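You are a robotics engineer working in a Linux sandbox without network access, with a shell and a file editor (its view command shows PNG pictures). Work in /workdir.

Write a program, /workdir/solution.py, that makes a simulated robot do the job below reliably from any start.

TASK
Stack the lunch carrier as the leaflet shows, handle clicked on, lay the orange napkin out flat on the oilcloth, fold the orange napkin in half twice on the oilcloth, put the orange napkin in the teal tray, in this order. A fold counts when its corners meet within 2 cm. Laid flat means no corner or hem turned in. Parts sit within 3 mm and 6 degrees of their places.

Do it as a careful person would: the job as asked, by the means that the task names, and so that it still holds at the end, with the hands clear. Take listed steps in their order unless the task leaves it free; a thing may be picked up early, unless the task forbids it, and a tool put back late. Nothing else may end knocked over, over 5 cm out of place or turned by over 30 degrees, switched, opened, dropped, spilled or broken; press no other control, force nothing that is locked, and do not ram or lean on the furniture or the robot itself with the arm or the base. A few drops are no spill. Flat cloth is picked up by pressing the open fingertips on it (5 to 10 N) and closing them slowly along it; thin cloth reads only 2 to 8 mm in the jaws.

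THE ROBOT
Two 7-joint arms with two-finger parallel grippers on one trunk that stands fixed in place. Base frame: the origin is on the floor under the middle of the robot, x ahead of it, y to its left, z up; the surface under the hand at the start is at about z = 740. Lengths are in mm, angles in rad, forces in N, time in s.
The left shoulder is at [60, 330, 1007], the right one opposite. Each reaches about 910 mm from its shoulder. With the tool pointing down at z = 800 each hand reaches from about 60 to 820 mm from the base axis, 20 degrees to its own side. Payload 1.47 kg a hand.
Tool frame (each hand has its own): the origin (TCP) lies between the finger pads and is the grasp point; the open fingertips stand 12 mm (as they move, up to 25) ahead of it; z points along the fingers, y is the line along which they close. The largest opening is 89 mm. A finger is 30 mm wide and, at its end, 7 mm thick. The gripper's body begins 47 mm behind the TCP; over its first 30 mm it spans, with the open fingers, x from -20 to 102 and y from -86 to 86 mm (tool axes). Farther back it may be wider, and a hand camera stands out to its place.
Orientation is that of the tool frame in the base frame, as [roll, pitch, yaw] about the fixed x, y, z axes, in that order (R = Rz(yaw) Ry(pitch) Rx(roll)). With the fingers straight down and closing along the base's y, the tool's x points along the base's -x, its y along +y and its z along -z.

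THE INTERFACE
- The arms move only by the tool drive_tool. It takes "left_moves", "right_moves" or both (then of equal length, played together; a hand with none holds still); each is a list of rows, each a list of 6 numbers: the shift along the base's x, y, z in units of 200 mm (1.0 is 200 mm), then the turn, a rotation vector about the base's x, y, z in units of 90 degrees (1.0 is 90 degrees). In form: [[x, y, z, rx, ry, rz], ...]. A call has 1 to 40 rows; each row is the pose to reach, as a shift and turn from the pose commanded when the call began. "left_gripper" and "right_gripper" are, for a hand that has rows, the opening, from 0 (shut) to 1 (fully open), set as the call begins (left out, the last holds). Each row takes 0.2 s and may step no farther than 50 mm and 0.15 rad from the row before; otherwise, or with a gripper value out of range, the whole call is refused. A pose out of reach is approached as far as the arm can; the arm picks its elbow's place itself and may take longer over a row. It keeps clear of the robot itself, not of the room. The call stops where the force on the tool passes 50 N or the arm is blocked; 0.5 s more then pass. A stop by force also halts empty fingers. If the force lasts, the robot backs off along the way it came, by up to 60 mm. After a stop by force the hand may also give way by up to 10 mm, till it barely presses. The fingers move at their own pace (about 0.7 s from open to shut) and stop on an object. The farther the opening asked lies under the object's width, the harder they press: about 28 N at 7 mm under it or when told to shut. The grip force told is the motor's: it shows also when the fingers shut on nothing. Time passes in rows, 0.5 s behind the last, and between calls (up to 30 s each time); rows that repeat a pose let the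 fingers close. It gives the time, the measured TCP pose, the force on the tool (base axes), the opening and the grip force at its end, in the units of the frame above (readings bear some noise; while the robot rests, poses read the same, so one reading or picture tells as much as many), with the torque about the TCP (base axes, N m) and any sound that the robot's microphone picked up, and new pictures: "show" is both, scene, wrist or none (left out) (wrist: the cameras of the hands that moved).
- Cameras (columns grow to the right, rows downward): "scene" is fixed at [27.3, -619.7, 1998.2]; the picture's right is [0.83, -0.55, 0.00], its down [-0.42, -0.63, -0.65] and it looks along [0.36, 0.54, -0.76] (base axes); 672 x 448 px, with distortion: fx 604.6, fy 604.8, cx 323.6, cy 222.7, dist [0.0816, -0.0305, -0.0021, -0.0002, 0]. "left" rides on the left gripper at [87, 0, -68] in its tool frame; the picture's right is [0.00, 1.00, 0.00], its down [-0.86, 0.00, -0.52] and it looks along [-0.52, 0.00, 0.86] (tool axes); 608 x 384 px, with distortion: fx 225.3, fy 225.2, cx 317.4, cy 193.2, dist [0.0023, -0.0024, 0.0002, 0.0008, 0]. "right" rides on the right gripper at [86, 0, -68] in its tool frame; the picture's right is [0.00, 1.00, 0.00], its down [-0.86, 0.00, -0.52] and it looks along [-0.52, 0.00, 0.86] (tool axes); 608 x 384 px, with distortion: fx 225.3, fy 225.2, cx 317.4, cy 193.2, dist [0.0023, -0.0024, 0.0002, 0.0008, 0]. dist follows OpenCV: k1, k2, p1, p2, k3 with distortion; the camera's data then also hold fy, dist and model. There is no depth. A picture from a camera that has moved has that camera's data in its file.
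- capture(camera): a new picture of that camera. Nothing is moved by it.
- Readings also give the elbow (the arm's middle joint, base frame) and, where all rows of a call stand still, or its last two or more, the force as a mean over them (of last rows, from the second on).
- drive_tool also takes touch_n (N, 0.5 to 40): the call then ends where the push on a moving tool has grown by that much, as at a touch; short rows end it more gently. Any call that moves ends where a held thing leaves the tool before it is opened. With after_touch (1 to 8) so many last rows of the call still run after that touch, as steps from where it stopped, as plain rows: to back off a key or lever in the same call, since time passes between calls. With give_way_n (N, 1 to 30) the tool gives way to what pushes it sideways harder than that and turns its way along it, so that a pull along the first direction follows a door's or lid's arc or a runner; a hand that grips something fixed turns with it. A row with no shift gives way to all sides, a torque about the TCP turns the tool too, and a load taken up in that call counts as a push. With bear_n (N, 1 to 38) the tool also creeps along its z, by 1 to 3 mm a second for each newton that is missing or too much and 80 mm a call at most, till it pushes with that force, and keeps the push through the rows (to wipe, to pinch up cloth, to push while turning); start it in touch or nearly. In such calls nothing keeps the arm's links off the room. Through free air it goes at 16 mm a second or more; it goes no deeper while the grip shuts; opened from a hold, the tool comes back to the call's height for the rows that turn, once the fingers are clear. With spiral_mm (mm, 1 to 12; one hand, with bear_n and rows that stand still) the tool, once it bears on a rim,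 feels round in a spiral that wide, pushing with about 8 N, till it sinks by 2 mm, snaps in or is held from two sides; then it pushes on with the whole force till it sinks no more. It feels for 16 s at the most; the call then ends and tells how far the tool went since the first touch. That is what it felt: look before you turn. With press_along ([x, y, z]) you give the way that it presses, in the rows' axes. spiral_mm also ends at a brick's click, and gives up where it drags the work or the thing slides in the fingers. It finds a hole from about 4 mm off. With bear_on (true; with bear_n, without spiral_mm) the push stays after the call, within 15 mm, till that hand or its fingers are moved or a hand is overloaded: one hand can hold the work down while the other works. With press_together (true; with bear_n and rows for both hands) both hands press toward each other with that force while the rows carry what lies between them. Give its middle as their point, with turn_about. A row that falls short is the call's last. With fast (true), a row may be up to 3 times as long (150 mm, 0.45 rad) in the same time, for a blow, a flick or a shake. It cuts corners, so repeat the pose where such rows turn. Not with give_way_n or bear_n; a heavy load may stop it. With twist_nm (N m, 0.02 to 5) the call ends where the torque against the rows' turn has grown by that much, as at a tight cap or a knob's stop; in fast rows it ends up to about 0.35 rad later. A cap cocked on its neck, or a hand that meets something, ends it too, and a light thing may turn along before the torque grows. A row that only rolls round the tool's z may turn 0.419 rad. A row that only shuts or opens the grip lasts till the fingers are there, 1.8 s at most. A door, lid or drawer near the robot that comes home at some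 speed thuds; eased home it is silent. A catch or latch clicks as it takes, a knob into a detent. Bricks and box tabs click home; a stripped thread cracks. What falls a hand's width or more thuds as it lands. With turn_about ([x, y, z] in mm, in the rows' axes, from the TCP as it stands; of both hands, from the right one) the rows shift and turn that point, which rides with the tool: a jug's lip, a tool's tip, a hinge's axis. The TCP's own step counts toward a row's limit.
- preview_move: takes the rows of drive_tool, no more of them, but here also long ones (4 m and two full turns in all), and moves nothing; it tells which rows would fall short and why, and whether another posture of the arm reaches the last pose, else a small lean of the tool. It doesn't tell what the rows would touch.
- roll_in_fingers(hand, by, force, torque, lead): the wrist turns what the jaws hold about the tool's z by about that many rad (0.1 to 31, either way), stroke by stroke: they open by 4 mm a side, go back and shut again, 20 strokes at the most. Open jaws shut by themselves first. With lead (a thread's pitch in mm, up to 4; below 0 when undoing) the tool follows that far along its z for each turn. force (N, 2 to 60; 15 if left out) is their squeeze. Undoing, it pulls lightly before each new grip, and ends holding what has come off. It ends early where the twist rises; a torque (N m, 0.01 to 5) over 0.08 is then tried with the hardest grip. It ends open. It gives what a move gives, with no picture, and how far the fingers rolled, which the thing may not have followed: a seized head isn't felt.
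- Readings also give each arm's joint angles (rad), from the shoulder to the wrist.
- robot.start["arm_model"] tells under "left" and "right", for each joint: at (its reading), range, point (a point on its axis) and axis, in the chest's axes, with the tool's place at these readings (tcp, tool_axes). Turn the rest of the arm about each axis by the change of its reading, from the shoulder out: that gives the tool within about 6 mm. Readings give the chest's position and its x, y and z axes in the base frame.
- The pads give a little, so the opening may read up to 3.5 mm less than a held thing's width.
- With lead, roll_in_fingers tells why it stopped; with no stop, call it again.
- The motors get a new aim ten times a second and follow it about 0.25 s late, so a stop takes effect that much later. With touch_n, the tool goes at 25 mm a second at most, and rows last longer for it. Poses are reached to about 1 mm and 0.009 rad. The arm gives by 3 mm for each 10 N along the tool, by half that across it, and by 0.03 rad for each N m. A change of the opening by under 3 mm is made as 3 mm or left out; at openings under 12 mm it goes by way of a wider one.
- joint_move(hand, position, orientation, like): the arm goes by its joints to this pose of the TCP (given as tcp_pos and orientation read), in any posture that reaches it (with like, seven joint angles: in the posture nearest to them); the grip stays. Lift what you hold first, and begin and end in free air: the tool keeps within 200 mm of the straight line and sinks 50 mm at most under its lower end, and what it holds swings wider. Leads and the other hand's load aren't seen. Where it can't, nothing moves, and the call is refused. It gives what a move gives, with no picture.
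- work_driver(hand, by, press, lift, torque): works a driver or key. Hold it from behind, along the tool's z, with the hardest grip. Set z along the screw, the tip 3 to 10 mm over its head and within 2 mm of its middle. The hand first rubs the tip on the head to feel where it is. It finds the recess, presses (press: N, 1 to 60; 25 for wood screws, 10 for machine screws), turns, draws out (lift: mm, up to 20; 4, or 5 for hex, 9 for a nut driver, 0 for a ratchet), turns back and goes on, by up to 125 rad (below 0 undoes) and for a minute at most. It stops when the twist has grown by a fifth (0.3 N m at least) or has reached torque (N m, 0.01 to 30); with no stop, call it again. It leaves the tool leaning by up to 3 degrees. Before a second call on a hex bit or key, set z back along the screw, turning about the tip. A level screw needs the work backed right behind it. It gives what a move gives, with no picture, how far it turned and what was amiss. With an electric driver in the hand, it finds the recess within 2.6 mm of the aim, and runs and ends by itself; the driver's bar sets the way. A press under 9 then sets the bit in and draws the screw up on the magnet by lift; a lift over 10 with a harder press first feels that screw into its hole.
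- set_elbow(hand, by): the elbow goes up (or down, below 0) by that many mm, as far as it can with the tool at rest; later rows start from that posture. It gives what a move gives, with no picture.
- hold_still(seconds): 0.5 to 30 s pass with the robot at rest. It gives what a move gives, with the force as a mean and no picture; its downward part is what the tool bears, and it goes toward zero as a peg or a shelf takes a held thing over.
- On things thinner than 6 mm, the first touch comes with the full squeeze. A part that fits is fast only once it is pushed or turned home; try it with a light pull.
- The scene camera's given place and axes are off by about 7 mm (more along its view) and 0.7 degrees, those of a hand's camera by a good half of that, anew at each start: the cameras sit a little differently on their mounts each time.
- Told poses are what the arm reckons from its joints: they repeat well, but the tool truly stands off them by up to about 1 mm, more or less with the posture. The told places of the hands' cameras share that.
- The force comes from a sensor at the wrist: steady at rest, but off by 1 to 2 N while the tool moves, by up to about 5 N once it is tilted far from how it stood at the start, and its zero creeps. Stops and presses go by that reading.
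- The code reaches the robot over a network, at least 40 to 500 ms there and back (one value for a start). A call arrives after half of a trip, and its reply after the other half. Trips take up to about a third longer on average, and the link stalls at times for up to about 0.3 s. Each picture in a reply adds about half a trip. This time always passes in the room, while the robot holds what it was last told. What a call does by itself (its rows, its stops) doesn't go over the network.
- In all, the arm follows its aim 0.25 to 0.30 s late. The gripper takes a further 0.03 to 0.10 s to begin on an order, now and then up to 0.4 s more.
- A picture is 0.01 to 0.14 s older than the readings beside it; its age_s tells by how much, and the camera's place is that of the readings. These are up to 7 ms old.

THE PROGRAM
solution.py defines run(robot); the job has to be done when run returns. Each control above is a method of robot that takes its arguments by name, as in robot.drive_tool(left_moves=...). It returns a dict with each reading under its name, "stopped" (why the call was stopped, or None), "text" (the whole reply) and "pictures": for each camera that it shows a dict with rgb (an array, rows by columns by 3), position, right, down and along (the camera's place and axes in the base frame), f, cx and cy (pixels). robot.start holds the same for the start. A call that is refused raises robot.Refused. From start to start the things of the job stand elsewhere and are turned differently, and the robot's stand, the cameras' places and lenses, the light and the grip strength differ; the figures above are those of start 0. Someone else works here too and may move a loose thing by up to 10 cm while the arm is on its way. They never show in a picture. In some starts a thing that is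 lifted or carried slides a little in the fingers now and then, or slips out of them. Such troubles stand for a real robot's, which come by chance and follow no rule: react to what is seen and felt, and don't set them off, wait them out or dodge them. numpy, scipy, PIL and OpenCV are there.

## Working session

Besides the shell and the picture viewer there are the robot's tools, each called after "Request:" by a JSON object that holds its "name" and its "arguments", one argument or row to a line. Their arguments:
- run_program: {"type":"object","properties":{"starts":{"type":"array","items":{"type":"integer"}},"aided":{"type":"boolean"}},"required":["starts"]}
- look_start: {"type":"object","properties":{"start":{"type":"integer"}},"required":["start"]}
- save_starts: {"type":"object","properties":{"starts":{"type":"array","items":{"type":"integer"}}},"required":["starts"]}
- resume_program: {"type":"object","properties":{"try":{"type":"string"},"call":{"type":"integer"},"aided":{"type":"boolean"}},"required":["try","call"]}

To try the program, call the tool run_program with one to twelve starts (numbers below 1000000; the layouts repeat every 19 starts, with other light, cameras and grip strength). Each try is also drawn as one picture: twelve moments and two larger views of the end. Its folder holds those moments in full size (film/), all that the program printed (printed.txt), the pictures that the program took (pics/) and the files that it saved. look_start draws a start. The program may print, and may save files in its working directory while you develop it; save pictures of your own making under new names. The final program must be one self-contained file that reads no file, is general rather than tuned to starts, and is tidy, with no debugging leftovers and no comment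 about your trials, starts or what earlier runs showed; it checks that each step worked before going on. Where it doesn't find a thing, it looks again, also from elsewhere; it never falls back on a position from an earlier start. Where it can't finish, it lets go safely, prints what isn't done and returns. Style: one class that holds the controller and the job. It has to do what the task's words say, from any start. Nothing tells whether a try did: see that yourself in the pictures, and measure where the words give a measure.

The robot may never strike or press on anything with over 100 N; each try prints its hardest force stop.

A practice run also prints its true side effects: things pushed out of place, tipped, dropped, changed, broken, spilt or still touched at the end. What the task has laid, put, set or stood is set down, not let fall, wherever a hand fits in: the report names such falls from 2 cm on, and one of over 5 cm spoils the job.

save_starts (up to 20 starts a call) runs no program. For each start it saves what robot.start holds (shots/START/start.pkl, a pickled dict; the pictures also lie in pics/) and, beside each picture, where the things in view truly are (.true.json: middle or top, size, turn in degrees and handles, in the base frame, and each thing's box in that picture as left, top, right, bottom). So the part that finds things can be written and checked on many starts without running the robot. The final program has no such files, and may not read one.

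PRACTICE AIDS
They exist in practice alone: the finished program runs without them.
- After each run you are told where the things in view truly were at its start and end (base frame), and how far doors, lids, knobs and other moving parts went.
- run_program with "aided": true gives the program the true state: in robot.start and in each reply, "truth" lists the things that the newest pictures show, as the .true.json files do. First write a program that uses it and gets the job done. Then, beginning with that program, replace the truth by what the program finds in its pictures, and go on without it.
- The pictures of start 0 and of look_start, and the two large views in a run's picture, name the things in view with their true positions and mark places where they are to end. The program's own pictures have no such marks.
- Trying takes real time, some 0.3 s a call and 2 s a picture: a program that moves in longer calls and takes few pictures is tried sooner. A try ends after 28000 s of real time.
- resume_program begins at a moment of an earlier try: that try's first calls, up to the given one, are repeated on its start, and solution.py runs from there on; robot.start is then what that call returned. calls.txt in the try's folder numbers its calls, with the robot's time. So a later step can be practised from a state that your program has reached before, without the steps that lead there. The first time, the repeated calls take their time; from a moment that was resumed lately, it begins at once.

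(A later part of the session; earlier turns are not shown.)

```bash
cd /workdir && mkdir -p bak/src_077 && cp src/*.py bak/src_077/ && wc -l src/*.py && cat src/00_head.py src/10_motion.py
```

```text
   273 src/00_head.py
   183 src/10_motion.py
   213 src/20_camera.py
    66 src/30_edges.py
   195 src/40_parts.py
   350 src/50_carrier.py
   202 src/60_cloth.py
   333 src/70_handling.py
   368 src/80_napkin.py
    42 src/90_run.py
  2225 total
"""Stack the lunch carrier, then spread the napkin, fold it twice and lay it in the tray.

Lengths are in mm and angles in degrees unless a name says otherwise. A pose is a pair
(position, rotation matrix) in the base frame.
"""
from functools import lru_cache
from itertools import combinations, islice, product
from types import SimpleNamespace

import cv2
import numpy as np
from scipy import ndimage
from scipy.optimize import least_squares
from scipy.spatial.transform import Rotation

LEFT, RIGHT = "left", "right"
OTHER = {LEFT: RIGHT, RIGHT: LEFT}
X, Y, UP = np.eye(3)
TABLE = 740.0

# The robot.
SHOULDER = {LEFT: np.array([60.0, 330.0, 1007.0]), RIGHT: np.array([60.0, -330.0, 1007.0])}
ARM_LENGTH, FOREARM, WRIST_OFFSET, WRIST_BULGE, TOOL_LENGTH = 648.0, 351.0, 76.0, 62.0, 247.0
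FULL_GAP, FINGER_HALF_WIDTH = 89.0, 14.0
DOWN = np.diag([-1.0, 1.0, -1.0])
CAMERA_PLACE = np.array([86.5, 0.0, -68.0])
CAMERA_ALONG = np.array([-0.518, 0.0, 0.855])
SAFE_HEIGHT, CARRY_HEIGHT = 1005.0, 1020.0
EASY_JOINTS = (0.0, -0.5, 0.0, 2.2, 0.0, 1.3, 0.0)

# The things of the job.
OILCLOTH_HALF = np.array([200.0, 190.0])
DOT_PITCH = np.array([40.0, 38.0])
POT_RADIUS, POT_HEIGHT, RIM_RADIUS = 55.5, 54.0, 53.3
ROD_OFFSET, ROD_HEIGHT = 68.0, 191.0
SOCKET_OFFSET, SOCKET_HEIGHT = 80.0, 45.0
TIER, HANDLE_FOOT, SPOON_FOOT = 48.0, 177.0, 4.0
# The napkin's plaid: squares to a side, their size and pitch, and how far the outer ones lie from a hem.
NAPKIN = 310.0
SQUARES, SQUARE, PLAID_PITCH, HEM_MARGINS = 8, 27.0, 38.8, np.array([13.8, 24.0])
CARRIER, RED, YELLOW, LID, HANDLE, SPOON = "carrier", "red pot", "yellow pot", "lid", "handle", "spoon"

# How the inside of an edge differs from its outside.
ANY, DARK, REDDISH, GREEN = range(4)


def vec(*values):
    return np.array(values, float)


def norm(v):
    return np.linalg.norm(v, axis=-1)


def unit(v):
    v = np.asarray(v, float)
    return v / np.maximum(norm(v), 1e-9)[..., None]


def at_height(point, z):
    return vec(point[0], point[1], z)


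def heading(v):
    return np.degrees(np.arctan2(v[1], v[0]))


def toward(angle):
    return vec(np.cos(np.radians(angle)), np.sin(np.radians(angle)), 0.0)


def wrap(value, period=360.0):
    return (value + period / 2) % period - period / 2


def turn(axis, angle):
    return Rotation.from_rotvec(unit(axis) * np.radians(angle)).as_matrix()


def facing(yaw, pitch=0.0):
    """Tool pointing down, its camera looking toward yaw; pitch tips the fingers to the camera's side."""
    return turn(UP, yaw) @ turn(Y, pitch) @ DOWN


def axes(z, x):
    """Rotation with the given z axis and an x axis as near to x as it can be."""
    y = unit(np.cross(z, x))
    return np.column_stack([np.cross(y, unit(z)), y, unit(z)])


def apply(pose, points):
    return np.asarray(points, float) @ pose[1].T + pose[0]


def chain(a, b):
    return apply(a, b[0]), a[1] @ b[1]


def inverse(pose):
    return -pose[1].T @ pose[0], pose[1].T


def shifted(pose, by):
    return pose[0] + by, pose[1]


def nudged(pose, change):
    """The pose after a shift (first three values) and a turn in rad (last three) along its own axes."""
    return chain(pose, (change[:3], Rotation.from_rotvec(change[3:]).as_matrix()))


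def angle_between(a, b):
    return np.degrees(Rotation.from_matrix(a @ b.T).magnitude())


def poses_between(a, b):
    """Closely spaced poses on the straight way from one pose to another."""
    change = Rotation.from_matrix(b[1] @ a[1].T).as_rotvec()
    return [(a[0] + share * (b[0] - a[0]), Rotation.from_rotvec(share * change).as_matrix() @ a[1])
            for share in np.linspace(0, 1, 2 + int(norm(b[0] - a[0]) / 20 + norm(change) / 0.15))]


def box_corners(xs, ys, zs):
    return np.array([(x, y, z) for x in xs for y in ys for z in zs], float)


def grid(xs, ys, z):
    return np.stack(np.broadcast_arrays(np.asarray(xs, float)[:, None], np.asarray(ys, float)[None, :], z), -1)


def edge_rows(points, tangents, tube=0.0, section=(0, 0), contrast=ANY, end=(0, 0, 0)):
    """Samples of an edge; seen from above, its outside lies to the right of the tangent.

    The edge may be the outline of a bar with a rounding radius (tube) and a half width and height (section).
    The edge across a bar's end gives the way that the end faces.
    """
    tangents = tangents + 0 * points
    up = np.where(abs(tangents[:, 2:]) > 0.9, Y, UP)
    return np.column_stack([points, tangents, section[0] * np.cross(tangents, up), section[1] * up,
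                            np.tile([*end, tube, contrast], (len(points), 1))])


def ring(radius, count):
    return radius * np.array([toward(angle) for angle in np.arange(count) * 360 / count])


def circle_edge(centre, radius, count, sense=1, **profile):
    return edge_rows(centre + ring(radius, count), np.cross(UP, ring(sense, count)), **profile)


def line_edge(start, stop, count, **profile):
    return edge_rows(np.linspace(start, stop, 2 * count + 1)[1::2], unit(np.subtract(stop, start)), **profile)


def both_sides(start, stop, count, **profile):
    return np.vstack([line_edge(start, stop, count, **profile), line_edge(stop, start, count, **profile)])


def shape(*edges, body_height=-np.inf):
    """The edges of a part in its own frame; a pot-wide body of this height may hide some."""
    return SimpleNamespace(edges=np.vstack(edges), body_height=body_height)


def rim_edges(foot):
    return np.vstack([circle_edge((foot + 52.8) * UP, RIM_RADIUS, 48, sense, section=(1.45, 1.1), contrast=DARK)
                      for sense in (1, -1)])


def ear_edges(z):
    """The two flat ears that take the rods, along x."""
    corners = vec((59, -11, 0), (79, -11, 0), (79, 11, 0), (59, 11, 0))
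    return np.vstack([line_edge(side * a + z * UP, side * b + z * UP, 8)
                      for side in (1, -1) for a, b in zip(corners, corners[1:])])


def rod_edges(z):
    """The topmost ears, at a height, and the rods above them."""
    rods = [both_sides((x, 0, z + 12), (x, 0, ROD_HEIGHT - 12), int((ROD_HEIGHT - z) / 10), tube=3)
            for x in (ROD_OFFSET, -ROD_OFFSET)]
    return np.vstack(rods + [ear_edges(z)])


def knob_edges(foot):
    return circle_edge((foot + 26) * UP, 8.8, 12, tube=2, contrast=DARK)


def disc_edges(foot):
    return circle_edge((foot + 7.6) * UP, 55.2, 48, tube=1)


def bar_edges(foot):
    """The handle's bar, along x; the caps under it end at its foot."""
    middle, profile = (foot + 22) * UP, dict(tube=4.5, contrast=REDDISH)
    ends = [line_edge(middle + 72.5 * x - 4 * along, middle + 72.5 * x + 4 * along, 8, section=(0, 3.3), end=x, **profile)
            for x in (X, -X) for along in (Y, UP)]
    return np.vstack(ends + [both_sides(middle - 72 * X, middle + 72 * X, 24, section=(4.2, 3.3), **profile)])


def grip_edges():
    """The spoon's green grip, which rises along z from its end."""
    ends = [line_edge(4 * UP - 2 * along, 4 * UP + 2 * along, 5, tube=4, contrast=GREEN, end=-UP) for along in (X, Y)]
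    return np.vstack(ends + [both_sides(6 * UP, 82 * UP, 20, tube=6, contrast=GREEN)])


def bowl_edges():
    """The rim of the spoon's bowl, which is wide along x and hollow toward -y."""
    flat = vec((16, 0, 0), (0, 0, 24), (0, 0, 0))
    return edge_rows(ring(1, 24) @ flat + (0, -1, 128), unit(np.cross(UP, ring(1, 24)) @ flat))


RIM = shape(rim_edges(0))
EARS = shape(ear_edges(45.6), body_height=POT_HEIGHT)
POT = shape(RIM.edges, EARS.edges, *[circle_edge(vec(x, 0, 45.6), 4, 8) for x in (ROD_OFFSET, -ROD_OFFSET)],
            body_height=POT_HEIGHT)
DISC, KNOB = shape(disc_edges(0)), shape(knob_edges(0))
SOCKET = shape(circle_edge(vec(0, SOCKET_OFFSET, SOCKET_HEIGHT), 7.5, 16, contrast=DARK))
BAR, GRIP = shape(bar_edges(0)), shape(grip_edges())
SHAPES = {RED: POT, YELLOW: POT, LID: shape(DISC.edges, KNOB.edges), HANDLE: BAR,
          SPOON: shape(GRIP.edges, bowl_edges())}

# Convex pieces that cover what a held part hides from the camera.
POT_BULK = [np.vstack([ring(POT_RADIUS, 24) + z * UP for z in (0, POT_HEIGHT)]),
            box_corners((-79, 79), (-11, 11), (43, 46))]
BULK = {RED: POT_BULK, YELLOW: POT_BULK, LID: [SHAPES[LID].edges[:, :3]],
        HANDLE: [box_corners((-77, 77), (-9, 9), (0, 30))],
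        SPOON: [box_corners((-6, 6), (-6, 6), (0, 104)), box_corners((-16, 16), (-6, 8), (104, 152))]}

# How far a part may be off along and about its own axes when its pose is fitted.
ON_TABLE = (20, 20, 0.3, 0.02, 0.02, 10)
# Ways in which a load may have slid in the fingers: shifts and turns in rad along the tool's axes.
SLIPS = [vec(along, 0, down, 0, tip, 0) for along, tip, down in product((0, 8, -8), (0, 0.12, -0.12), (0, 7, 14))]

POT_GAP, PINCH_GAP, SLACK_GAP, SLIDE_GAP, CLAMP_GAP = 24.0, 40.0, 32.0, 76.0, 64.0
# How far the folded napkin is slid over the table's edge, and how far from its side the fingertips press for that.
OVERHANG, PRESS_DEPTH = 23.0, 58.0
# Where along the table's edge the left arm has most room between its shoulder and the trunk.
CLAMP_Y = 160.0
# The halved napkin points this much to the left, away from the carrier, as it is folded again.
STRIP_HEADING = 9.0
TRAY_HALF, TRAY_HEIGHT, TRAY_FLOOR = 110.0, 30.0, 4.0
HEADROOM, HOVERS = 35.0, (240, 180, 120, 70, 22)
MOST_LAYS = 70
# Shares of the way along and of the way down, as hanging cloth is laid.
LAY_PATH = ((0, 0), (0.2, 0.05), (0.45, 0.28), (0.72, 0.62), (0.92, 0.9), (1.0, 1.0))
SPOON_WATCH = vec(450, -10, 1010), facing(270, 90)
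CALIBRATION_VIEWS = {
    LEFT: [(60, -70, 200, 20), (-90, -30, 280, 10), (0, 110, 110, 20), (0, 0, 250, 10), (-40, 40, 160, 20)],
    RIGHT: [(20, -130, 170, 20), (-150, 20, 110, 15), (-130, -130, 260, 20), (-60, -90, 150, 0), (-60, -90, 230, 20)]}
SEARCH_VIEWS = [(570, -100, 180), (440, -20, 110), (650, -150, 200), (430, -150, 180), (560, 80, 150), (450, 150, 220)]


class LunchJob:
    """The two-arm controller and the job it does."""

    def __init__(self, robot):
        self.robot = robot
        self.state = dict(robot.start)
        self.mount = {LEFT: np.zeros(6), RIGHT: np.zeros(6)}
        self.oilcloth = None
        self.edge = None
        self.sound = ""
        self.aim = {}
        self.parts = {}
        self.stack = [CARRIER]
        self.held = {LEFT: None, RIGHT: None}
        self.clicked = False
        self.napkin = None
        self.tray = None
        self.misses = []
        self.last_held = None
        self.chance = np.random.default_rng(0)
        self.slides, self.stalls, self.touches, self.widest = 0, 0, 0, 0.0

    # ---------------------------------------------------------------- moving the arms

    def pose(self, hand):
        return (vec(*self.state[hand + "_tcp_pos"]),
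                Rotation.from_euler("xyz", self.state[hand + "_orientation"]).as_matrix())

    def gap(self, hand):
        return self.state[hand + "_finger_gap"]

    def force(self, hand):
        return vec(*self.state[hand + "_ft_force"])

    @staticmethod
    def tip_length(gap):
        """How far the fingertips stand ahead of the TCP at this opening."""
        return np.sqrt(55.0 ** 2 - (gap / 2 - 9) ** 2) - 30

    @staticmethod
    def lean_and_twist(rotation):
        """Split a tool rotation into a lean from straight down (rotation vector) and a twist, in rad."""
        axis = np.cross(-UP, rotation[:, 2])
        lean = unit(axis) * np.arctan2(norm(axis), -rotation[2, 2])
        rest = Rotation.from_rotvec(-lean).as_matrix() @ rotation @ DOWN
        return lean, np.arctan2(rest[1, 0], rest[0, 0])

    @staticmethod
    def wrist(hand, pose):
        """Where the forearm ends when the tool has this pose."""
        along = pose[1][:, 2]
        flange = pose[0] - TOOL_LENGTH * along
        back = SHOULDER[hand] - flange
        return flange + WRIST_OFFSET * unit(back - (back @ along) * along)

    def spare_reach(self, hand, pose):
        return ARM_LENGTH - norm(self.wrist(hand, pose) - SHOULDER[hand])

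    def spare_twist(self, hand, pose):
        """Roughly how many degrees the last joint stays from its stops at this pose."""
        twist = np.degrees(self.lean_and_twist(pose[1])[1])
        return abs(wrap(twist - heading(pose[0] - SHOULDER[hand])))

    def tracks(self, goals, step, other_way=False):
        """Cut the hands' lists of poses into rows, turning each wrist the way that its last joint should allow."""
        legs = {}
        for hand, poses in goals.items():
            position, rotation = self.pose(hand)
            lean, twist = self.lean_and_twist(rotation)
            last_joint = self.state[hand + "_joint angles"][6] * (1 if hand == RIGHT else -1)
            middle = twist + last_joint - np.radians(heading(position - SHOULDER[hand]))
            legs[hand] = [np.r_[position, lean, twist]]
            for position, rotation in poses:
                lean, new = self.lean_and_twist(rotation)
                near = twist + wrap(new - twist, 2 * np.pi)
                centre = middle + np.radians(heading(position - SHOULDER[hand]))
                if abs(near - twist) > 0.3:
                    near = centre + wrap(new - centre, 2 * np.pi)
                    near -= other_way * 2 * np.pi * np.sign(near - twist)
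                twist = near
                legs[hand].append(np.r_[position, lean, twist])
        rows = {hand: [] for hand in goals}
        for k in range(len(next(iter(goals.values())))):
            changes = {hand: leg[k + 1] - leg[k] for hand, leg in legs.items()}
            count = 1 + int(max(max(norm(d[:3]) / step, (norm(d[3:6]) + abs(d[6])) / max(0.13, step / 350))
                                for d in changes.values()))
            for hand, change in changes.items():
                for q in legs[hand][k] + np.arange(1, count + 1)[:, None] / count * change:
                    rotation = Rotation.from_rotvec(q[3:6]) * Rotation.from_rotvec(q[6] * UP)
                    rows[hand].append((q[:3], rotation.as_matrix() @ DOWN))
        return rows

    def commanded(self, hand):
        """The pose that the next rows will count from."""
        return self.aim[hand] if hand in self.aim and self.error(hand, self.aim[hand]) < 3 else self.pose(hand)

    def drive(self, **arguments):
        reply = self.robot.drive_tool(**arguments)
        self.state.update(reply)
        self.sound = str(reply.get("heard", ""))
        if reply["stopped"] or "bear_n" in arguments:
            self.aim.clear()
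        return reply["stopped"]

    @staticmethod
    def as_rows(origin, track):
        return np.array([np.r_[(p - origin[0]) / 200, Rotation.from_matrix(r @ origin[1].T).as_rotvec() / (np.pi / 2)]
                         for p, r in track])

    def can_follow(self, goals, other_way=False):
        """Ask the robot whether the hands could follow these lists of poses together."""
        rows = {hand + "_moves": self.as_rows(self.commanded(hand), track[::-(len(track) // 40 + 1)][::-1]).tolist()
                for hand, track in self.tracks(goals, 45, other_way).items()}
        try:
            self.preview = self.robot.preview_move(**rows)["text"]
            return "every row is in reach" in self.preview
        except self.robot.Refused as e:
            self.preview = str(e)
            return False

    def move_both(self, goals, gaps=None, step=45.0, rest=0, other_way=False, **options):
        """Lead the hands through their poses together; returns why the motion stopped early, or None."""
        tracks = {hand: rows + rows[-1:] * rest for hand, rows in self.tracks(goals, step, other_way).items()}
        origin = {hand: self.commanded(hand) for hand in goals}
        arguments = {hand + "_gripper": float(np.clip(gap / FULL_GAP, 0, 1)) for hand, gap in (gaps or {}).items()}
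        while any(tracks.values()):
            rows = {hand: self.as_rows(origin[hand], track[:40]) for hand, track in tracks.items()}
            count = min(int(np.cumprod(norm(r[:, 3:]) < 1.6).sum()) for r in rows.values())
            stopped = self.drive(**{hand + "_moves": r[:count].tolist() for hand, r in rows.items()},
                                 **arguments, **options)
            if stopped:
                return stopped
            origin = {hand: track[count - 1] for hand, track in tracks.items()}
            self.aim.update(origin)
            tracks = {hand: track[count:] for hand, track in tracks.items()}
        return None

    def move(self, hand, *poses, gap=None, **options):
        return self.move_both({hand: poses}, None if gap is None else {hand: gap}, **options)

    def shift(self, hand, by, **options):
        return self.move(hand, shifted(self.pose(hand), by), **options)

    def set_gap(self, hand, gap, rows=1, **options):
        return self.drive(**{hand + "_moves": [[0.0] * 6] * rows, hand + "_gripper": gap / FULL_GAP}, **options)

    def error(self, hand, pose):
        """Distance from a pose, with each degree counted as 2 mm."""
        here = self.pose(hand)
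        return max(norm(here[0] - pose[0]), 2 * angle_between(here[1], pose[1]))

    def settle(self, hand, pose, tolerance=1.0):
        """Close in on a pose in free air."""
        for _ in range(3):
            if self.error(hand, pose) < tolerance:
                break
            self.move(hand, pose, step=20, rest=1)

    def within_reach(self, hand, pose):
        """The pose, drawn toward the shoulder as far as the arm needs."""
        inward = unit(at_height(SHOULDER[hand] - pose[0], 0))
        for _ in range(60):
            if self.spare_reach(hand, pose) > 6:
                break
            pose = shifted(pose, 4 * inward)
        return pose

    def column(self, hand, pose, height):
        """Poses that rise from a pose to a height, as steeply as the arm's reach allows."""
        levels = np.linspace(pose[0][2], height, int(max(height - pose[0][2], 0) / 43) + 2)[1:]
        return [self.within_reach(hand, (at_height(pose[0], z), pose[1])) for z in levels if z > pose[0][2] + 1]

    def go(self, hand, *poses, **options):
        """Move through free air; anything that stops the arm is an error."""
        stopped = self.move(hand, *poses, **options)
        if stopped:
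            raise RuntimeError(f"the {hand} arm was stopped: {stopped}")

    def travel(self, hand, pose, height=SAFE_HEIGHT, **options):
        """Go to a pose by way of a height that clears everything on the table."""
        poses = self.column(hand, self.pose(hand), height) + self.column(hand, pose, height)[::-1] + [pose]
        turning = angle_between(pose[1], self.pose(hand)[1]) > 20
        other_way = turning and not self.can_follow({hand: poses}) and self.can_follow({hand: poses}, True)
        self.go(hand, *poses, rest=2, other_way=other_way, **options)
        if self.error(hand, pose) > 8:
            self.rearrange(hand, pose)

    def rearrange(self, hand, pose):
        """Let the arm take its easiest posture for a pose in free air."""
        if min(pose[0][2], self.pose(hand)[0][2]) < TABLE + 110:
            raise RuntimeError(f"the {hand} arm is too low to take another posture")
        orientation = Rotation.from_matrix(pose[1]).as_euler("xyz").tolist()
        self.state.update(self.robot.joint_move(hand=hand, position=pose[0].tolist(), orientation=orientation,
                                                like=list(EASY_JOINTS)))

    def unwind(self, hand):
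        """Bring an elbow that has wandered aside back up, away from the table and the other arm."""
        if abs(self.state[hand + "_joint angles"][2]) > 0.45:
            self.attempt(lambda: self.rearrange(hand, self.pose(hand)))

    def park(self, hand):
        side = np.sign(SHOULDER[hand][1])
        self.travel(hand, (vec(420, 480 * side, SAFE_HEIGHT + 20), facing(180)))
        self.unwind(hand)
```

```bash
cd /workdir && cat src/50_carrier.py src/90_run.py
```

```text
    # ---------------------------------------------------------------- picking and placing

    def posts(self, without=None):
        """What stands on the table, as rows of x, y, radius and top of upright cylinders."""
        rows = []
        for name, pose in self.parts.items():
            if name == CARRIER:
                top = POT_HEIGHT + TIER * (self.tiers() - 1)
                own = [(0, 0, POT_RADIUS, top + 8 * (LID in self.stack)), (0, SOCKET_OFFSET, 10, SOCKET_HEIGHT)]
                own += [(x, 0, *size) for x in (ROD_OFFSET, -ROD_OFFSET) for size in ((3, ROD_HEIGHT), (15, top - 8))]
                own += [(x, 0, 12, HANDLE_FOOT + 30) for x in range(-68, 69, 17)] * (HANDLE in self.stack)
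                own += [(0, SOCKET_OFFSET, 24, 160)] * (SPOON in self.stack)
            elif name in (RED, YELLOW):
                own = [(x, 0, 14, 46) for x in (ROD_OFFSET, -ROD_OFFSET)]
                own += [(0, 0, POT_RADIUS, POT_HEIGHT)] * (name != without)
            else:
                continue
            rows += [(*apply(pose, (x, y, 0))[:2], radius, TABLE + top) for x, y, radius, top in own]
        return np.array(rows)

    @staticmethod
    def room(points, posts):
        """Least distance between points and the posts."""
        points = points[:, None]
        return np.maximum(norm(points[..., :2] - posts[:, :2]) - posts[:, 2], points[..., 2] - posts[:, 3]).min()

    def clearance(self, pose, gap, posts):
        """Least distance between the gripper at a pose and the posts."""
        return self.room(apply(pose, self.hand_model(gap)[1]), posts)

    def ease(self, hand, pose):
        """How comfortably an arm takes a pose; below zero it can't."""
        return min(self.spare_reach(hand, pose) / 2, (self.spare_twist(hand, pose) - 10) / 2)

    def clear_for(self, hand):
        """Park the other hand if it is over the work."""
        other = OTHER[hand]
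        if self.pose(other)[0][1] * np.sign(SHOULDER[other][1]) < 450:
            self.park(other)

    def take(self, name, choose, gap, widths):
        """Pick a part up with the grasp that choose offers; returns the hand that holds it."""
        self.search(name)
        for _ in range(5):
            hand, planned = choose(None)
            self.clear_for(hand)
            above = self.within_reach(hand, shifted(planned, 110 * UP))
            self.travel(hand, above, gap=gap)
            view = self.look(hand)
            if not (self.track(name, view, 0.75) or self.spot(name, view)):
                self.search(name, hand)
                continue
            for neighbour in set(self.parts) & {CARRIER, RED, YELLOW} - {name}:
                self.notice(neighbour, view)
            grasp = choose((hand, planned))[1]
            if norm(grasp[0] - planned[0]) < 12 and angle_between(grasp[1], planned[1]) < 10:
                break
        else:
            raise RuntimeError(f"the {name} doesn't stay put")
        back = -grasp[1][:, 2]
        self.go(hand, self.within_reach(hand, shifted(grasp, 70 * back)), shifted(grasp, 30 * back), step=25, rest=1)
        if self.move(hand, grasp, touch_n=6, rest=1) and self.error(hand, grasp) > 4:
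            raise RuntimeError(f"the fingers met something over the {name}")
        self.set_gap(hand, 0, 2)
        if not widths[0] < self.gap(hand) < widths[1]:
            self.set_gap(hand, gap, 2)
            raise RuntimeError(f"the fingers didn't close on the {name}")
        found = self.parts.pop(name)
        self.held[hand] = SimpleNamespace(name=name, pose=chain(inverse(self.pose(hand)), found), origin=found, gap=gap)
        self.go(hand, shifted(self.pose(hand), 15 * UP), step=8)
        return hand

    def best_grasp(self, name, candidates, gap, planned):
        """Of (grasp, pose at the carrier, merit), the one with most room and reach; a planned one is kept to."""
        posts, options = self.posts(name), []
        for grasp, over, merit in candidates:
            room = self.clearance(grasp, gap, posts) - 2
            for hand in planned[:1] if planned else OTHER:
                ease = max(self.ease(hand, pose) for pose in over)
                margin = min(room, self.ease(hand, grasp), ease, 10)
                bonus = merit + (hand == RIGHT) + min(ease, 40) / 20
                if planned:
                    bonus -= angle_between(grasp[1], planned[1][1]) / 2 + norm(grasp[0] - planned[1][0]) / 8
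                options.append((margin + bonus + 30 * min(margin, 0), margin, hand, grasp))
        _, margin, hand, grasp = max(options, key=lambda option: option[0])
        if margin < -1 and not planned:
            raise RuntimeError(f"no hand can get at the {name}")
        return hand, grasp

    def gauge(self, hand, views, freedom):
        """Measure how the hand's load sits in the fingers; it may have slid down and tipped in them."""
        held, tool = self.held[hand], self.pose(hand)
        outline, best = SHAPES[held.name], (0, None)
        for slip in SLIPS:
            for spans in ((4, 3, 2), (8, 5, 3, 2), (20, 14, 9, 5, 3, 2)):
                pose = self.fit_shape(views, chain(nudged(tool, slip), held.pose), outline, freedom, spans)
                support = self.support(views, pose, outline, 1.5)
                if support > best[0] + 0.04:
                    best = support, pose
            if best[0] > 0.82:
                break
        if best[0] < 0.68:
            raise RuntimeError(f"the {held.name} isn't in the fingers as it should be")
        held.pose = chain(inverse(tool), best[1])

    def tool_for(self, hand, pose):
        """The tool pose that brings the hand's load to a pose."""
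        return chain(pose, inverse(self.held[hand].pose))

    def let_go(self, hand):
        """Open the fingers and draw them back off the load."""
        self.set_gap(hand, self.held[hand].gap, 2)
        self.held[hand] = None
        pose = self.pose(hand)
        self.go(hand, *(self.within_reach(hand, shifted(pose, -back * pose[1][:, 2])) for back in (20, 40, 60)))

    def set_down(self, hand, pose):
        """Lower the hand's load, from close above, to a pose on the table, and let go."""
        self.parts[self.held[hand].name] = pose
        self.lower(hand, shifted(pose, 20 * UP), pose)
        self.let_go(hand)

    def put_back(self, hand):
        """Set the hand's load down where it came from, if it is still in the fingers."""
        held = self.held[hand]
        self.parts[held.name] = held.origin
        if self.gap(hand) > 0.5:
            self.clear_for(hand)
            self.travel(hand, self.tool_for(hand, shifted(held.origin, 60 * UP)), CARRY_HEIGHT)
            self.set_down(hand, held.origin)
        self.held[hand] = None

    # ---------------------------------------------------------------- stacking the carrier

    def seat(self, height, angle=0.0):
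        """The pose of a part whose foot is at a height over the carrier's, turned by an angle against it."""
        return chain(self.parts[CARRIER], (height * UP, turn(UP, angle)))

    def line_up(self, hand, measure):
        """Hold the load over the carrier and measure both; returns the angle at which it is to go on."""
        for _ in range(3):
            overs = {angle: self.tool_for(hand, self.seat(ROD_HEIGHT + 12, angle)) for angle in (0, 180)}
            angle = max(overs, key=lambda a: min(self.ease(hand, shifted(overs[a], -20 * UP)), 25)
                        - angle_between(overs[a][1], self.pose(hand)[1]) / 90)
            over = self.within_reach(hand, overs[angle])
            self.clear_for(hand)
            self.travel(hand, over, CARRY_HEIGHT)
            view = self.look(hand)
            measure(view)
            if self.track(CARRIER, view, 0.5):
                return angle
            self.travel(hand, self.within_reach(hand, shifted(over, 20 * UP - 60 * over[1][:, 0])), CARRY_HEIGHT)
            if self.track(CARRIER, self.look(hand), 0.5):
                self.travel(hand, over, CARRY_HEIGHT)
                return angle
            self.search(CARRIER, OTHER[hand])
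        raise RuntimeError("the carrier doesn't stay put")

    def lower(self, hand, start, end):
        """Lower the load from one pose toward another till it touches; returns how far above that it is then."""
        ready = self.tool_for(hand, start)
        if self.pose(hand)[0][2] > ready[0][2] + 20:
            self.go(hand, shifted(ready, 15 * UP), step=20)
        self.go(hand, ready, step=8, rest=2)
        self.settle(hand, ready)
        self.move(hand, self.tool_for(hand, shifted(end, -6 * UP)), touch_n=4, step=8)
        return self.height_over(hand, end)

    def height_over(self, hand, pose):
        return chain(self.pose(hand), self.held[hand].pose)[0][2] - pose[0][2]

    def feel_in(self, hand, end, radius):
        """Push the load, which has touched short of its end pose, on lightly; on a rim, let it feel its way."""
        for search in ({}, {"spiral_mm": radius}):
            if self.height_over(hand, end) > 3:
                self.drive(**{hand + "_moves": [[0.0] * 6] * 8}, bear_n=7, press_along=[0, 0, -1], **search)

    def put_on(self, hand, start, foot, measure):
        """Lower the load onto the carrier from one height of its foot to another, and let go there."""
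        for _ in range(2):
            angle = self.line_up(hand, measure)
            end = self.seat(foot, angle)
            if self.lower(hand, self.seat(start, angle), end) < 15:
                self.feel_in(hand, end, 3)
            if abs(self.height_over(hand, end)) <= 3:
                return self.let_go(hand)
        raise RuntimeError(f"the {self.held[hand].name} doesn't go down onto the carrier")

    def pot_grasp(self, name, planned):
        """A pinch on the pot's wall, best at right angles to its ears."""
        candidates = []
        for angle in np.arange(0, 360, 7.5):
            for side in (90, -90):
                local = 52.5 * toward(angle) + (POT_HEIGHT + 5) * UP, facing(angle + side)
                overs = [chain(self.seat(ROD_HEIGHT - 25, flip), local) for flip in (0, 180)]
                candidates.append((chain(self.parts[name], local), overs, 3 * abs(toward(angle)[1])))
        return self.best_grasp(name, candidates, POT_GAP, planned)

    def put_pot(self, name):
        hand = self.take(name, lambda planned: self.pot_grasp(name, planned), POT_GAP, (0.5, 10))
        self.put_on(hand, ROD_HEIGHT - 38, TIER * self.tiers(), lambda view: self.gauge(hand, [view], (3, 3, 3, 4, 4, 3)))

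    def lid_grasp(self, planned):
        grasps = [(self.parts[LID][0] + 38.5 * UP, facing(yaw)) for yaw in range(0, 360, 10)]
        overs = [chain(self.seat(ROD_HEIGHT + 48), (0 * UP, facing(yaw))) for yaw in (0, 180)]
        candidates = [(grasp, overs, -angle_between(grasp[1], facing(160)) / 60) for grasp in grasps]
        return self.best_grasp(LID, candidates, 44, planned)

    def put_lid(self):
        hand = self.take(LID, self.lid_grasp, 44, (14, 26))
        held = self.held[hand]
        held.pose = held.pose[0], held.pose[1] @ turn(UP, heading(held.pose[1][0]))
        self.put_on(hand, 3 * TIER + 16, 3 * TIER, lambda view: self.gauge(hand, [view], (2, 2, 2, 3, 3, 0.01)))

    def handle_grasp(self, planned):
        """A pinch across the bar, best upright and in its middle; a lying handle's has to clear the lid's knob later."""
        pose, candidates = self.parts[HANDLE], []
        standing = pose[1][2, 2] > 0.7
        for offset, flip, lean in product((0, -22, 22, -44, 44) if standing else (-34, 34), (0, 180), (0, -12, 12, -24, 24)):
            rotation = turn(pose[1][:, 0], lean) @ facing(heading(pose[1][:, 0]) + flip)
            grasp = apply(pose, (offset, 0, 22)) - (12 if standing else 18 + abs(lean) / 4) * rotation[:, 2], rotation
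            overs = [chain(self.seat(ROD_HEIGHT, angle), chain(inverse(pose), grasp)) for angle in (0, 180)]
            candidates.append((grasp, [grasp] if lean else overs, -abs(lean) - abs(offset) / 10))
        return self.best_grasp(HANDLE, candidates, 34, planned)

    def gauge_handle(self, hand):
        """Let the other camera look down on a handle that is held from the side: a slide would take it off the rods."""
        if self.pose(hand)[1][2, 2] > -0.5:
            watcher, height = OTHER[hand], CARRY_HEIGHT + 90
            self.travel(watcher, self.lookout(watcher, self.seat(ROD_HEIGHT)[0] - 50 * X, height, facing(180, 17)), height, gap=0)
            self.gauge(hand, [self.look(watcher)], (6, 6, 0.1, 0.1, 0.1, 6))
            self.park(watcher)

    def put_handle(self):
        """Set the handle on the rods; one that only a leaning hand can get at is first moved clear of the carrier."""
        hand = self.take(HANDLE, self.handle_grasp, 30, (10, 24))
        away = self.tilt(self.pose(hand))
        if norm(away) > 0.1:
            self.set_down(hand, shifted(self.held[hand].origin, 40 * unit(away)))
            hand = self.take(HANDLE, self.handle_grasp, 30, (10, 24))
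        self.put_on(hand, ROD_HEIGHT + 6, HANDLE_FOOT + 2, lambda _: self.gauge_handle(hand))

    def click_handle(self):
        """Press on the handle with the shut fingers till its catch is heard."""
        self.search(CARRIER)
        for offset in (0, 45, -45):
            options = [(hand, chain(self.seat(HANDLE_FOOT + 30 + self.tip_length(0), angle), (offset * X, DOWN)))
                       for hand in OTHER for angle in (0, 180)]
            hand, top = max(options, key=lambda option: min(self.ease(*option), 20) + (option[0] == RIGHT)
                            - angle_between(option[1][1], self.pose(option[0])[1]) / 360)
            self.clear_for(hand)
            self.travel(hand, shifted(top, 15 * UP), gap=0)
            if not self.move(hand, shifted(top, -4 * UP), touch_n=5, step=5):
                raise RuntimeError("the handle isn't where it was seen")
            self.set_gap(hand, 0, 12, bear_n=36, press_along=[0, 0, -1])
            self.clicked = "snap" in self.sound or "click" in self.sound
            self.go(hand, shifted(top, 30 * UP), step=15)
            if self.clicked:
                return
        raise RuntimeError("the handle doesn't click")

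    def spoon_grasp(self, planned):
        """A pinch on the grip with the camera toward the bowl, leaning a little toward the carrier's free side."""
        pose = self.parts[SPOON]
        along = pose[1][:, 2]
        lean = 6 * np.sign(np.cross(UP, self.parts[CARRIER][0] - pose[0]) @ along)
        rotation = turn(along, lean) @ facing(heading(along) + 180)
        return RIGHT, (apply(pose, 40 * UP) - 21.5 * rotation[:, 2], rotation)

    def hand_over_spoon(self):
        """The right hand stands the spoon upright in the air, and the left one takes it by the bowl."""
        self.travel(RIGHT, shifted(SPOON_WATCH, (0, 90, 30)))
        self.gauge(RIGHT, [self.look(RIGHT)], (3, 3, 3, 4, 4, 0.01))
        spoon = chain(self.pose(RIGHT), self.held[RIGHT].pose)
        spoon = spoon[0], axes(spoon[1][:, 2], X)
        local = max(((145 * UP, facing(yaw)) for yaw in (180, 0)), key=lambda local: min(
            self.spare_twist(LEFT, chain(pose, local)) for pose in (spoon, self.spoon_seat(0))))
        grasp = chain(spoon, local)
        self.travel(LEFT, shifted(grasp, 50 * UP), grasp[0][2] + 50, gap=40)
        self.go(LEFT, grasp, touch_n=4, rest=1)
        self.set_gap(LEFT, 0, 2)
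        if self.gap(LEFT) < 0.5:
            raise RuntimeError("the left hand missed the spoon")
        rest = apply(self.oilcloth, (-110, -150, 6)), turn(X, -65) @ turn(UP, 90)
        self.held[LEFT] = SimpleNamespace(name=SPOON, pose=inverse(local), origin=rest, gap=18)
        self.set_gap(RIGHT, 50, 2)
        self.held[RIGHT] = None
        self.go(RIGHT, SPOON_WATCH, rest=2)

    def gauge_spoon(self):
        """Let both cameras measure how the spoon hangs from the left hand."""
        upright = SPOON_WATCH[0] + (0, 112, -10), np.eye(3)
        self.travel(LEFT, self.tool_for(LEFT, upright), 1110)
        if self.error(RIGHT, SPOON_WATCH) > 5:
            self.travel(RIGHT, SPOON_WATCH)
        self.gauge(LEFT, [self.look(LEFT), self.look(RIGHT)], (25, 25, 5, 12, 12, 0.01))
        self.park(RIGHT)

    def spoon_is_in(self):
        """Whether the left camera sees the green grip go into the socket's mouth."""
        points = apply(self.parts[CARRIER], [(0, SOCKET_OFFSET, SOCKET_HEIGHT + z) for z in (4, 10, -30, -37)])
        red, _, _ = self.tints(self.colours(self.look(LEFT), points)[0])
        return list(red < -0.3) == [True, True, False, False]

    def spoon_seat(self, rise):
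        return chain(self.parts[CARRIER], (vec(0, SOCKET_OFFSET, SPOON_FOOT + rise), np.eye(3)))

    def put_spoon(self):
        self.take(SPOON, self.spoon_grasp, 20, (6, 14))
        self.hand_over_spoon()
        for _ in range(4):
            self.gauge_spoon()
            over = self.tool_for(LEFT, self.spoon_seat(SOCKET_HEIGHT + 15))
            along = self.parts[CARRIER][1][:, 0]
            beside = shifted(over, 130 * along * np.sign(along @ (SHOULDER[LEFT] - over[0])))
            self.travel(LEFT, shifted(beside, 160 * UP), over[0][2] + 160)
            if not self.track(CARRIER, self.look(LEFT), 0.45):
                self.search(CARRIER)
                self.park(RIGHT)
                continue
            self.go(LEFT, beside, over, step=30, rest=2)
            self.track(CARRIER, self.look(LEFT), 0.45)
            if self.lower(LEFT, self.spoon_seat(SOCKET_HEIGHT + 3), self.spoon_seat(0)) > 10:
                self.feel_in(LEFT, self.spoon_seat(0), 5)
            if self.height_over(LEFT, self.spoon_seat(0)) < 15 and self.spoon_is_in():
                return self.let_go(LEFT)
            self.go(LEFT, (at_height(self.pose(LEFT)[0], over[0][2]), over[1]), beside, step=30)
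        raise RuntimeError("the spoon doesn't go into its socket")

    def sits(self, name):
        """Look whether a part is in its place on the carrier, and note it if so."""
        self.stack.append(name)
        places = self.around(CARRIER) + SEARCH_VIEWS * (name not in self.parts)
        if self.attempt(lambda: self.glance(CARRIER, RIGHT, places)):
            self.parts.pop(name, None)
        else:
            self.stack.pop()
        return name in self.stack

    def stack_carrier(self):
        for name in (CARRIER, YELLOW):
            self.search(name)
        for name, put in ((RED, lambda: self.put_pot(RED)), (YELLOW, lambda: self.put_pot(YELLOW)),
                          (LID, self.put_lid), (HANDLE, self.put_handle)):
            self.achieve(f"the {name} isn't on the carrier", put, lambda: self.sits(name))
        self.achieve("the handle isn't clicked on", self.click_handle, lambda: self.clicked)
        self.achieve("the spoon isn't in its socket", self.put_spoon,
                     lambda: SPOON not in self.parts and self.spoon_is_in())
        self.stack.append(SPOON)


    # ---------------------------------------------------------------- the job

    def attempt(self, step):
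        """Run a step and return its result; after trouble, say so and return None."""
        try:
            return step()
        except (RuntimeError, self.robot.Refused) as trouble:
            print("Trouble:", trouble)
            return None

    def achieve(self, lack, step, done, tries=5):
        """Repeat a step till a check shows that it worked; lack says what isn't done otherwise."""
        for _ in range(tries):
            self.attempt(step)
            self.free_hands()
            if self.attempt(done):
                return
        raise RuntimeError(lack)

    def free_hands(self):
        for hand in 2 * list(OTHER):
            if self.held[hand]:
                self.attempt(lambda: self.put_back(hand))

    def run(self):
        todo = ["stacking the carrier", "laying out, folding and putting away the napkin"]
        try:
            self.achieve("the oilcloth wasn't found", self.calibrate, lambda: self.oilcloth, 3)
            for part in (self.stack_carrier, self.do_napkin):
                part()
                todo.pop(0)
            print("Done: the carrier is stacked, and the napkin lies folded in the tray.")
        except (RuntimeError, self.robot.Refused) as lack:
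            print(f"Not done: {' and '.join(todo)}, as {lack}.")
        self.free_hands()
        for hand in OTHER:
            self.attempt(lambda: self.park(hand))


def run(robot):
    LunchJob(robot).run()
```

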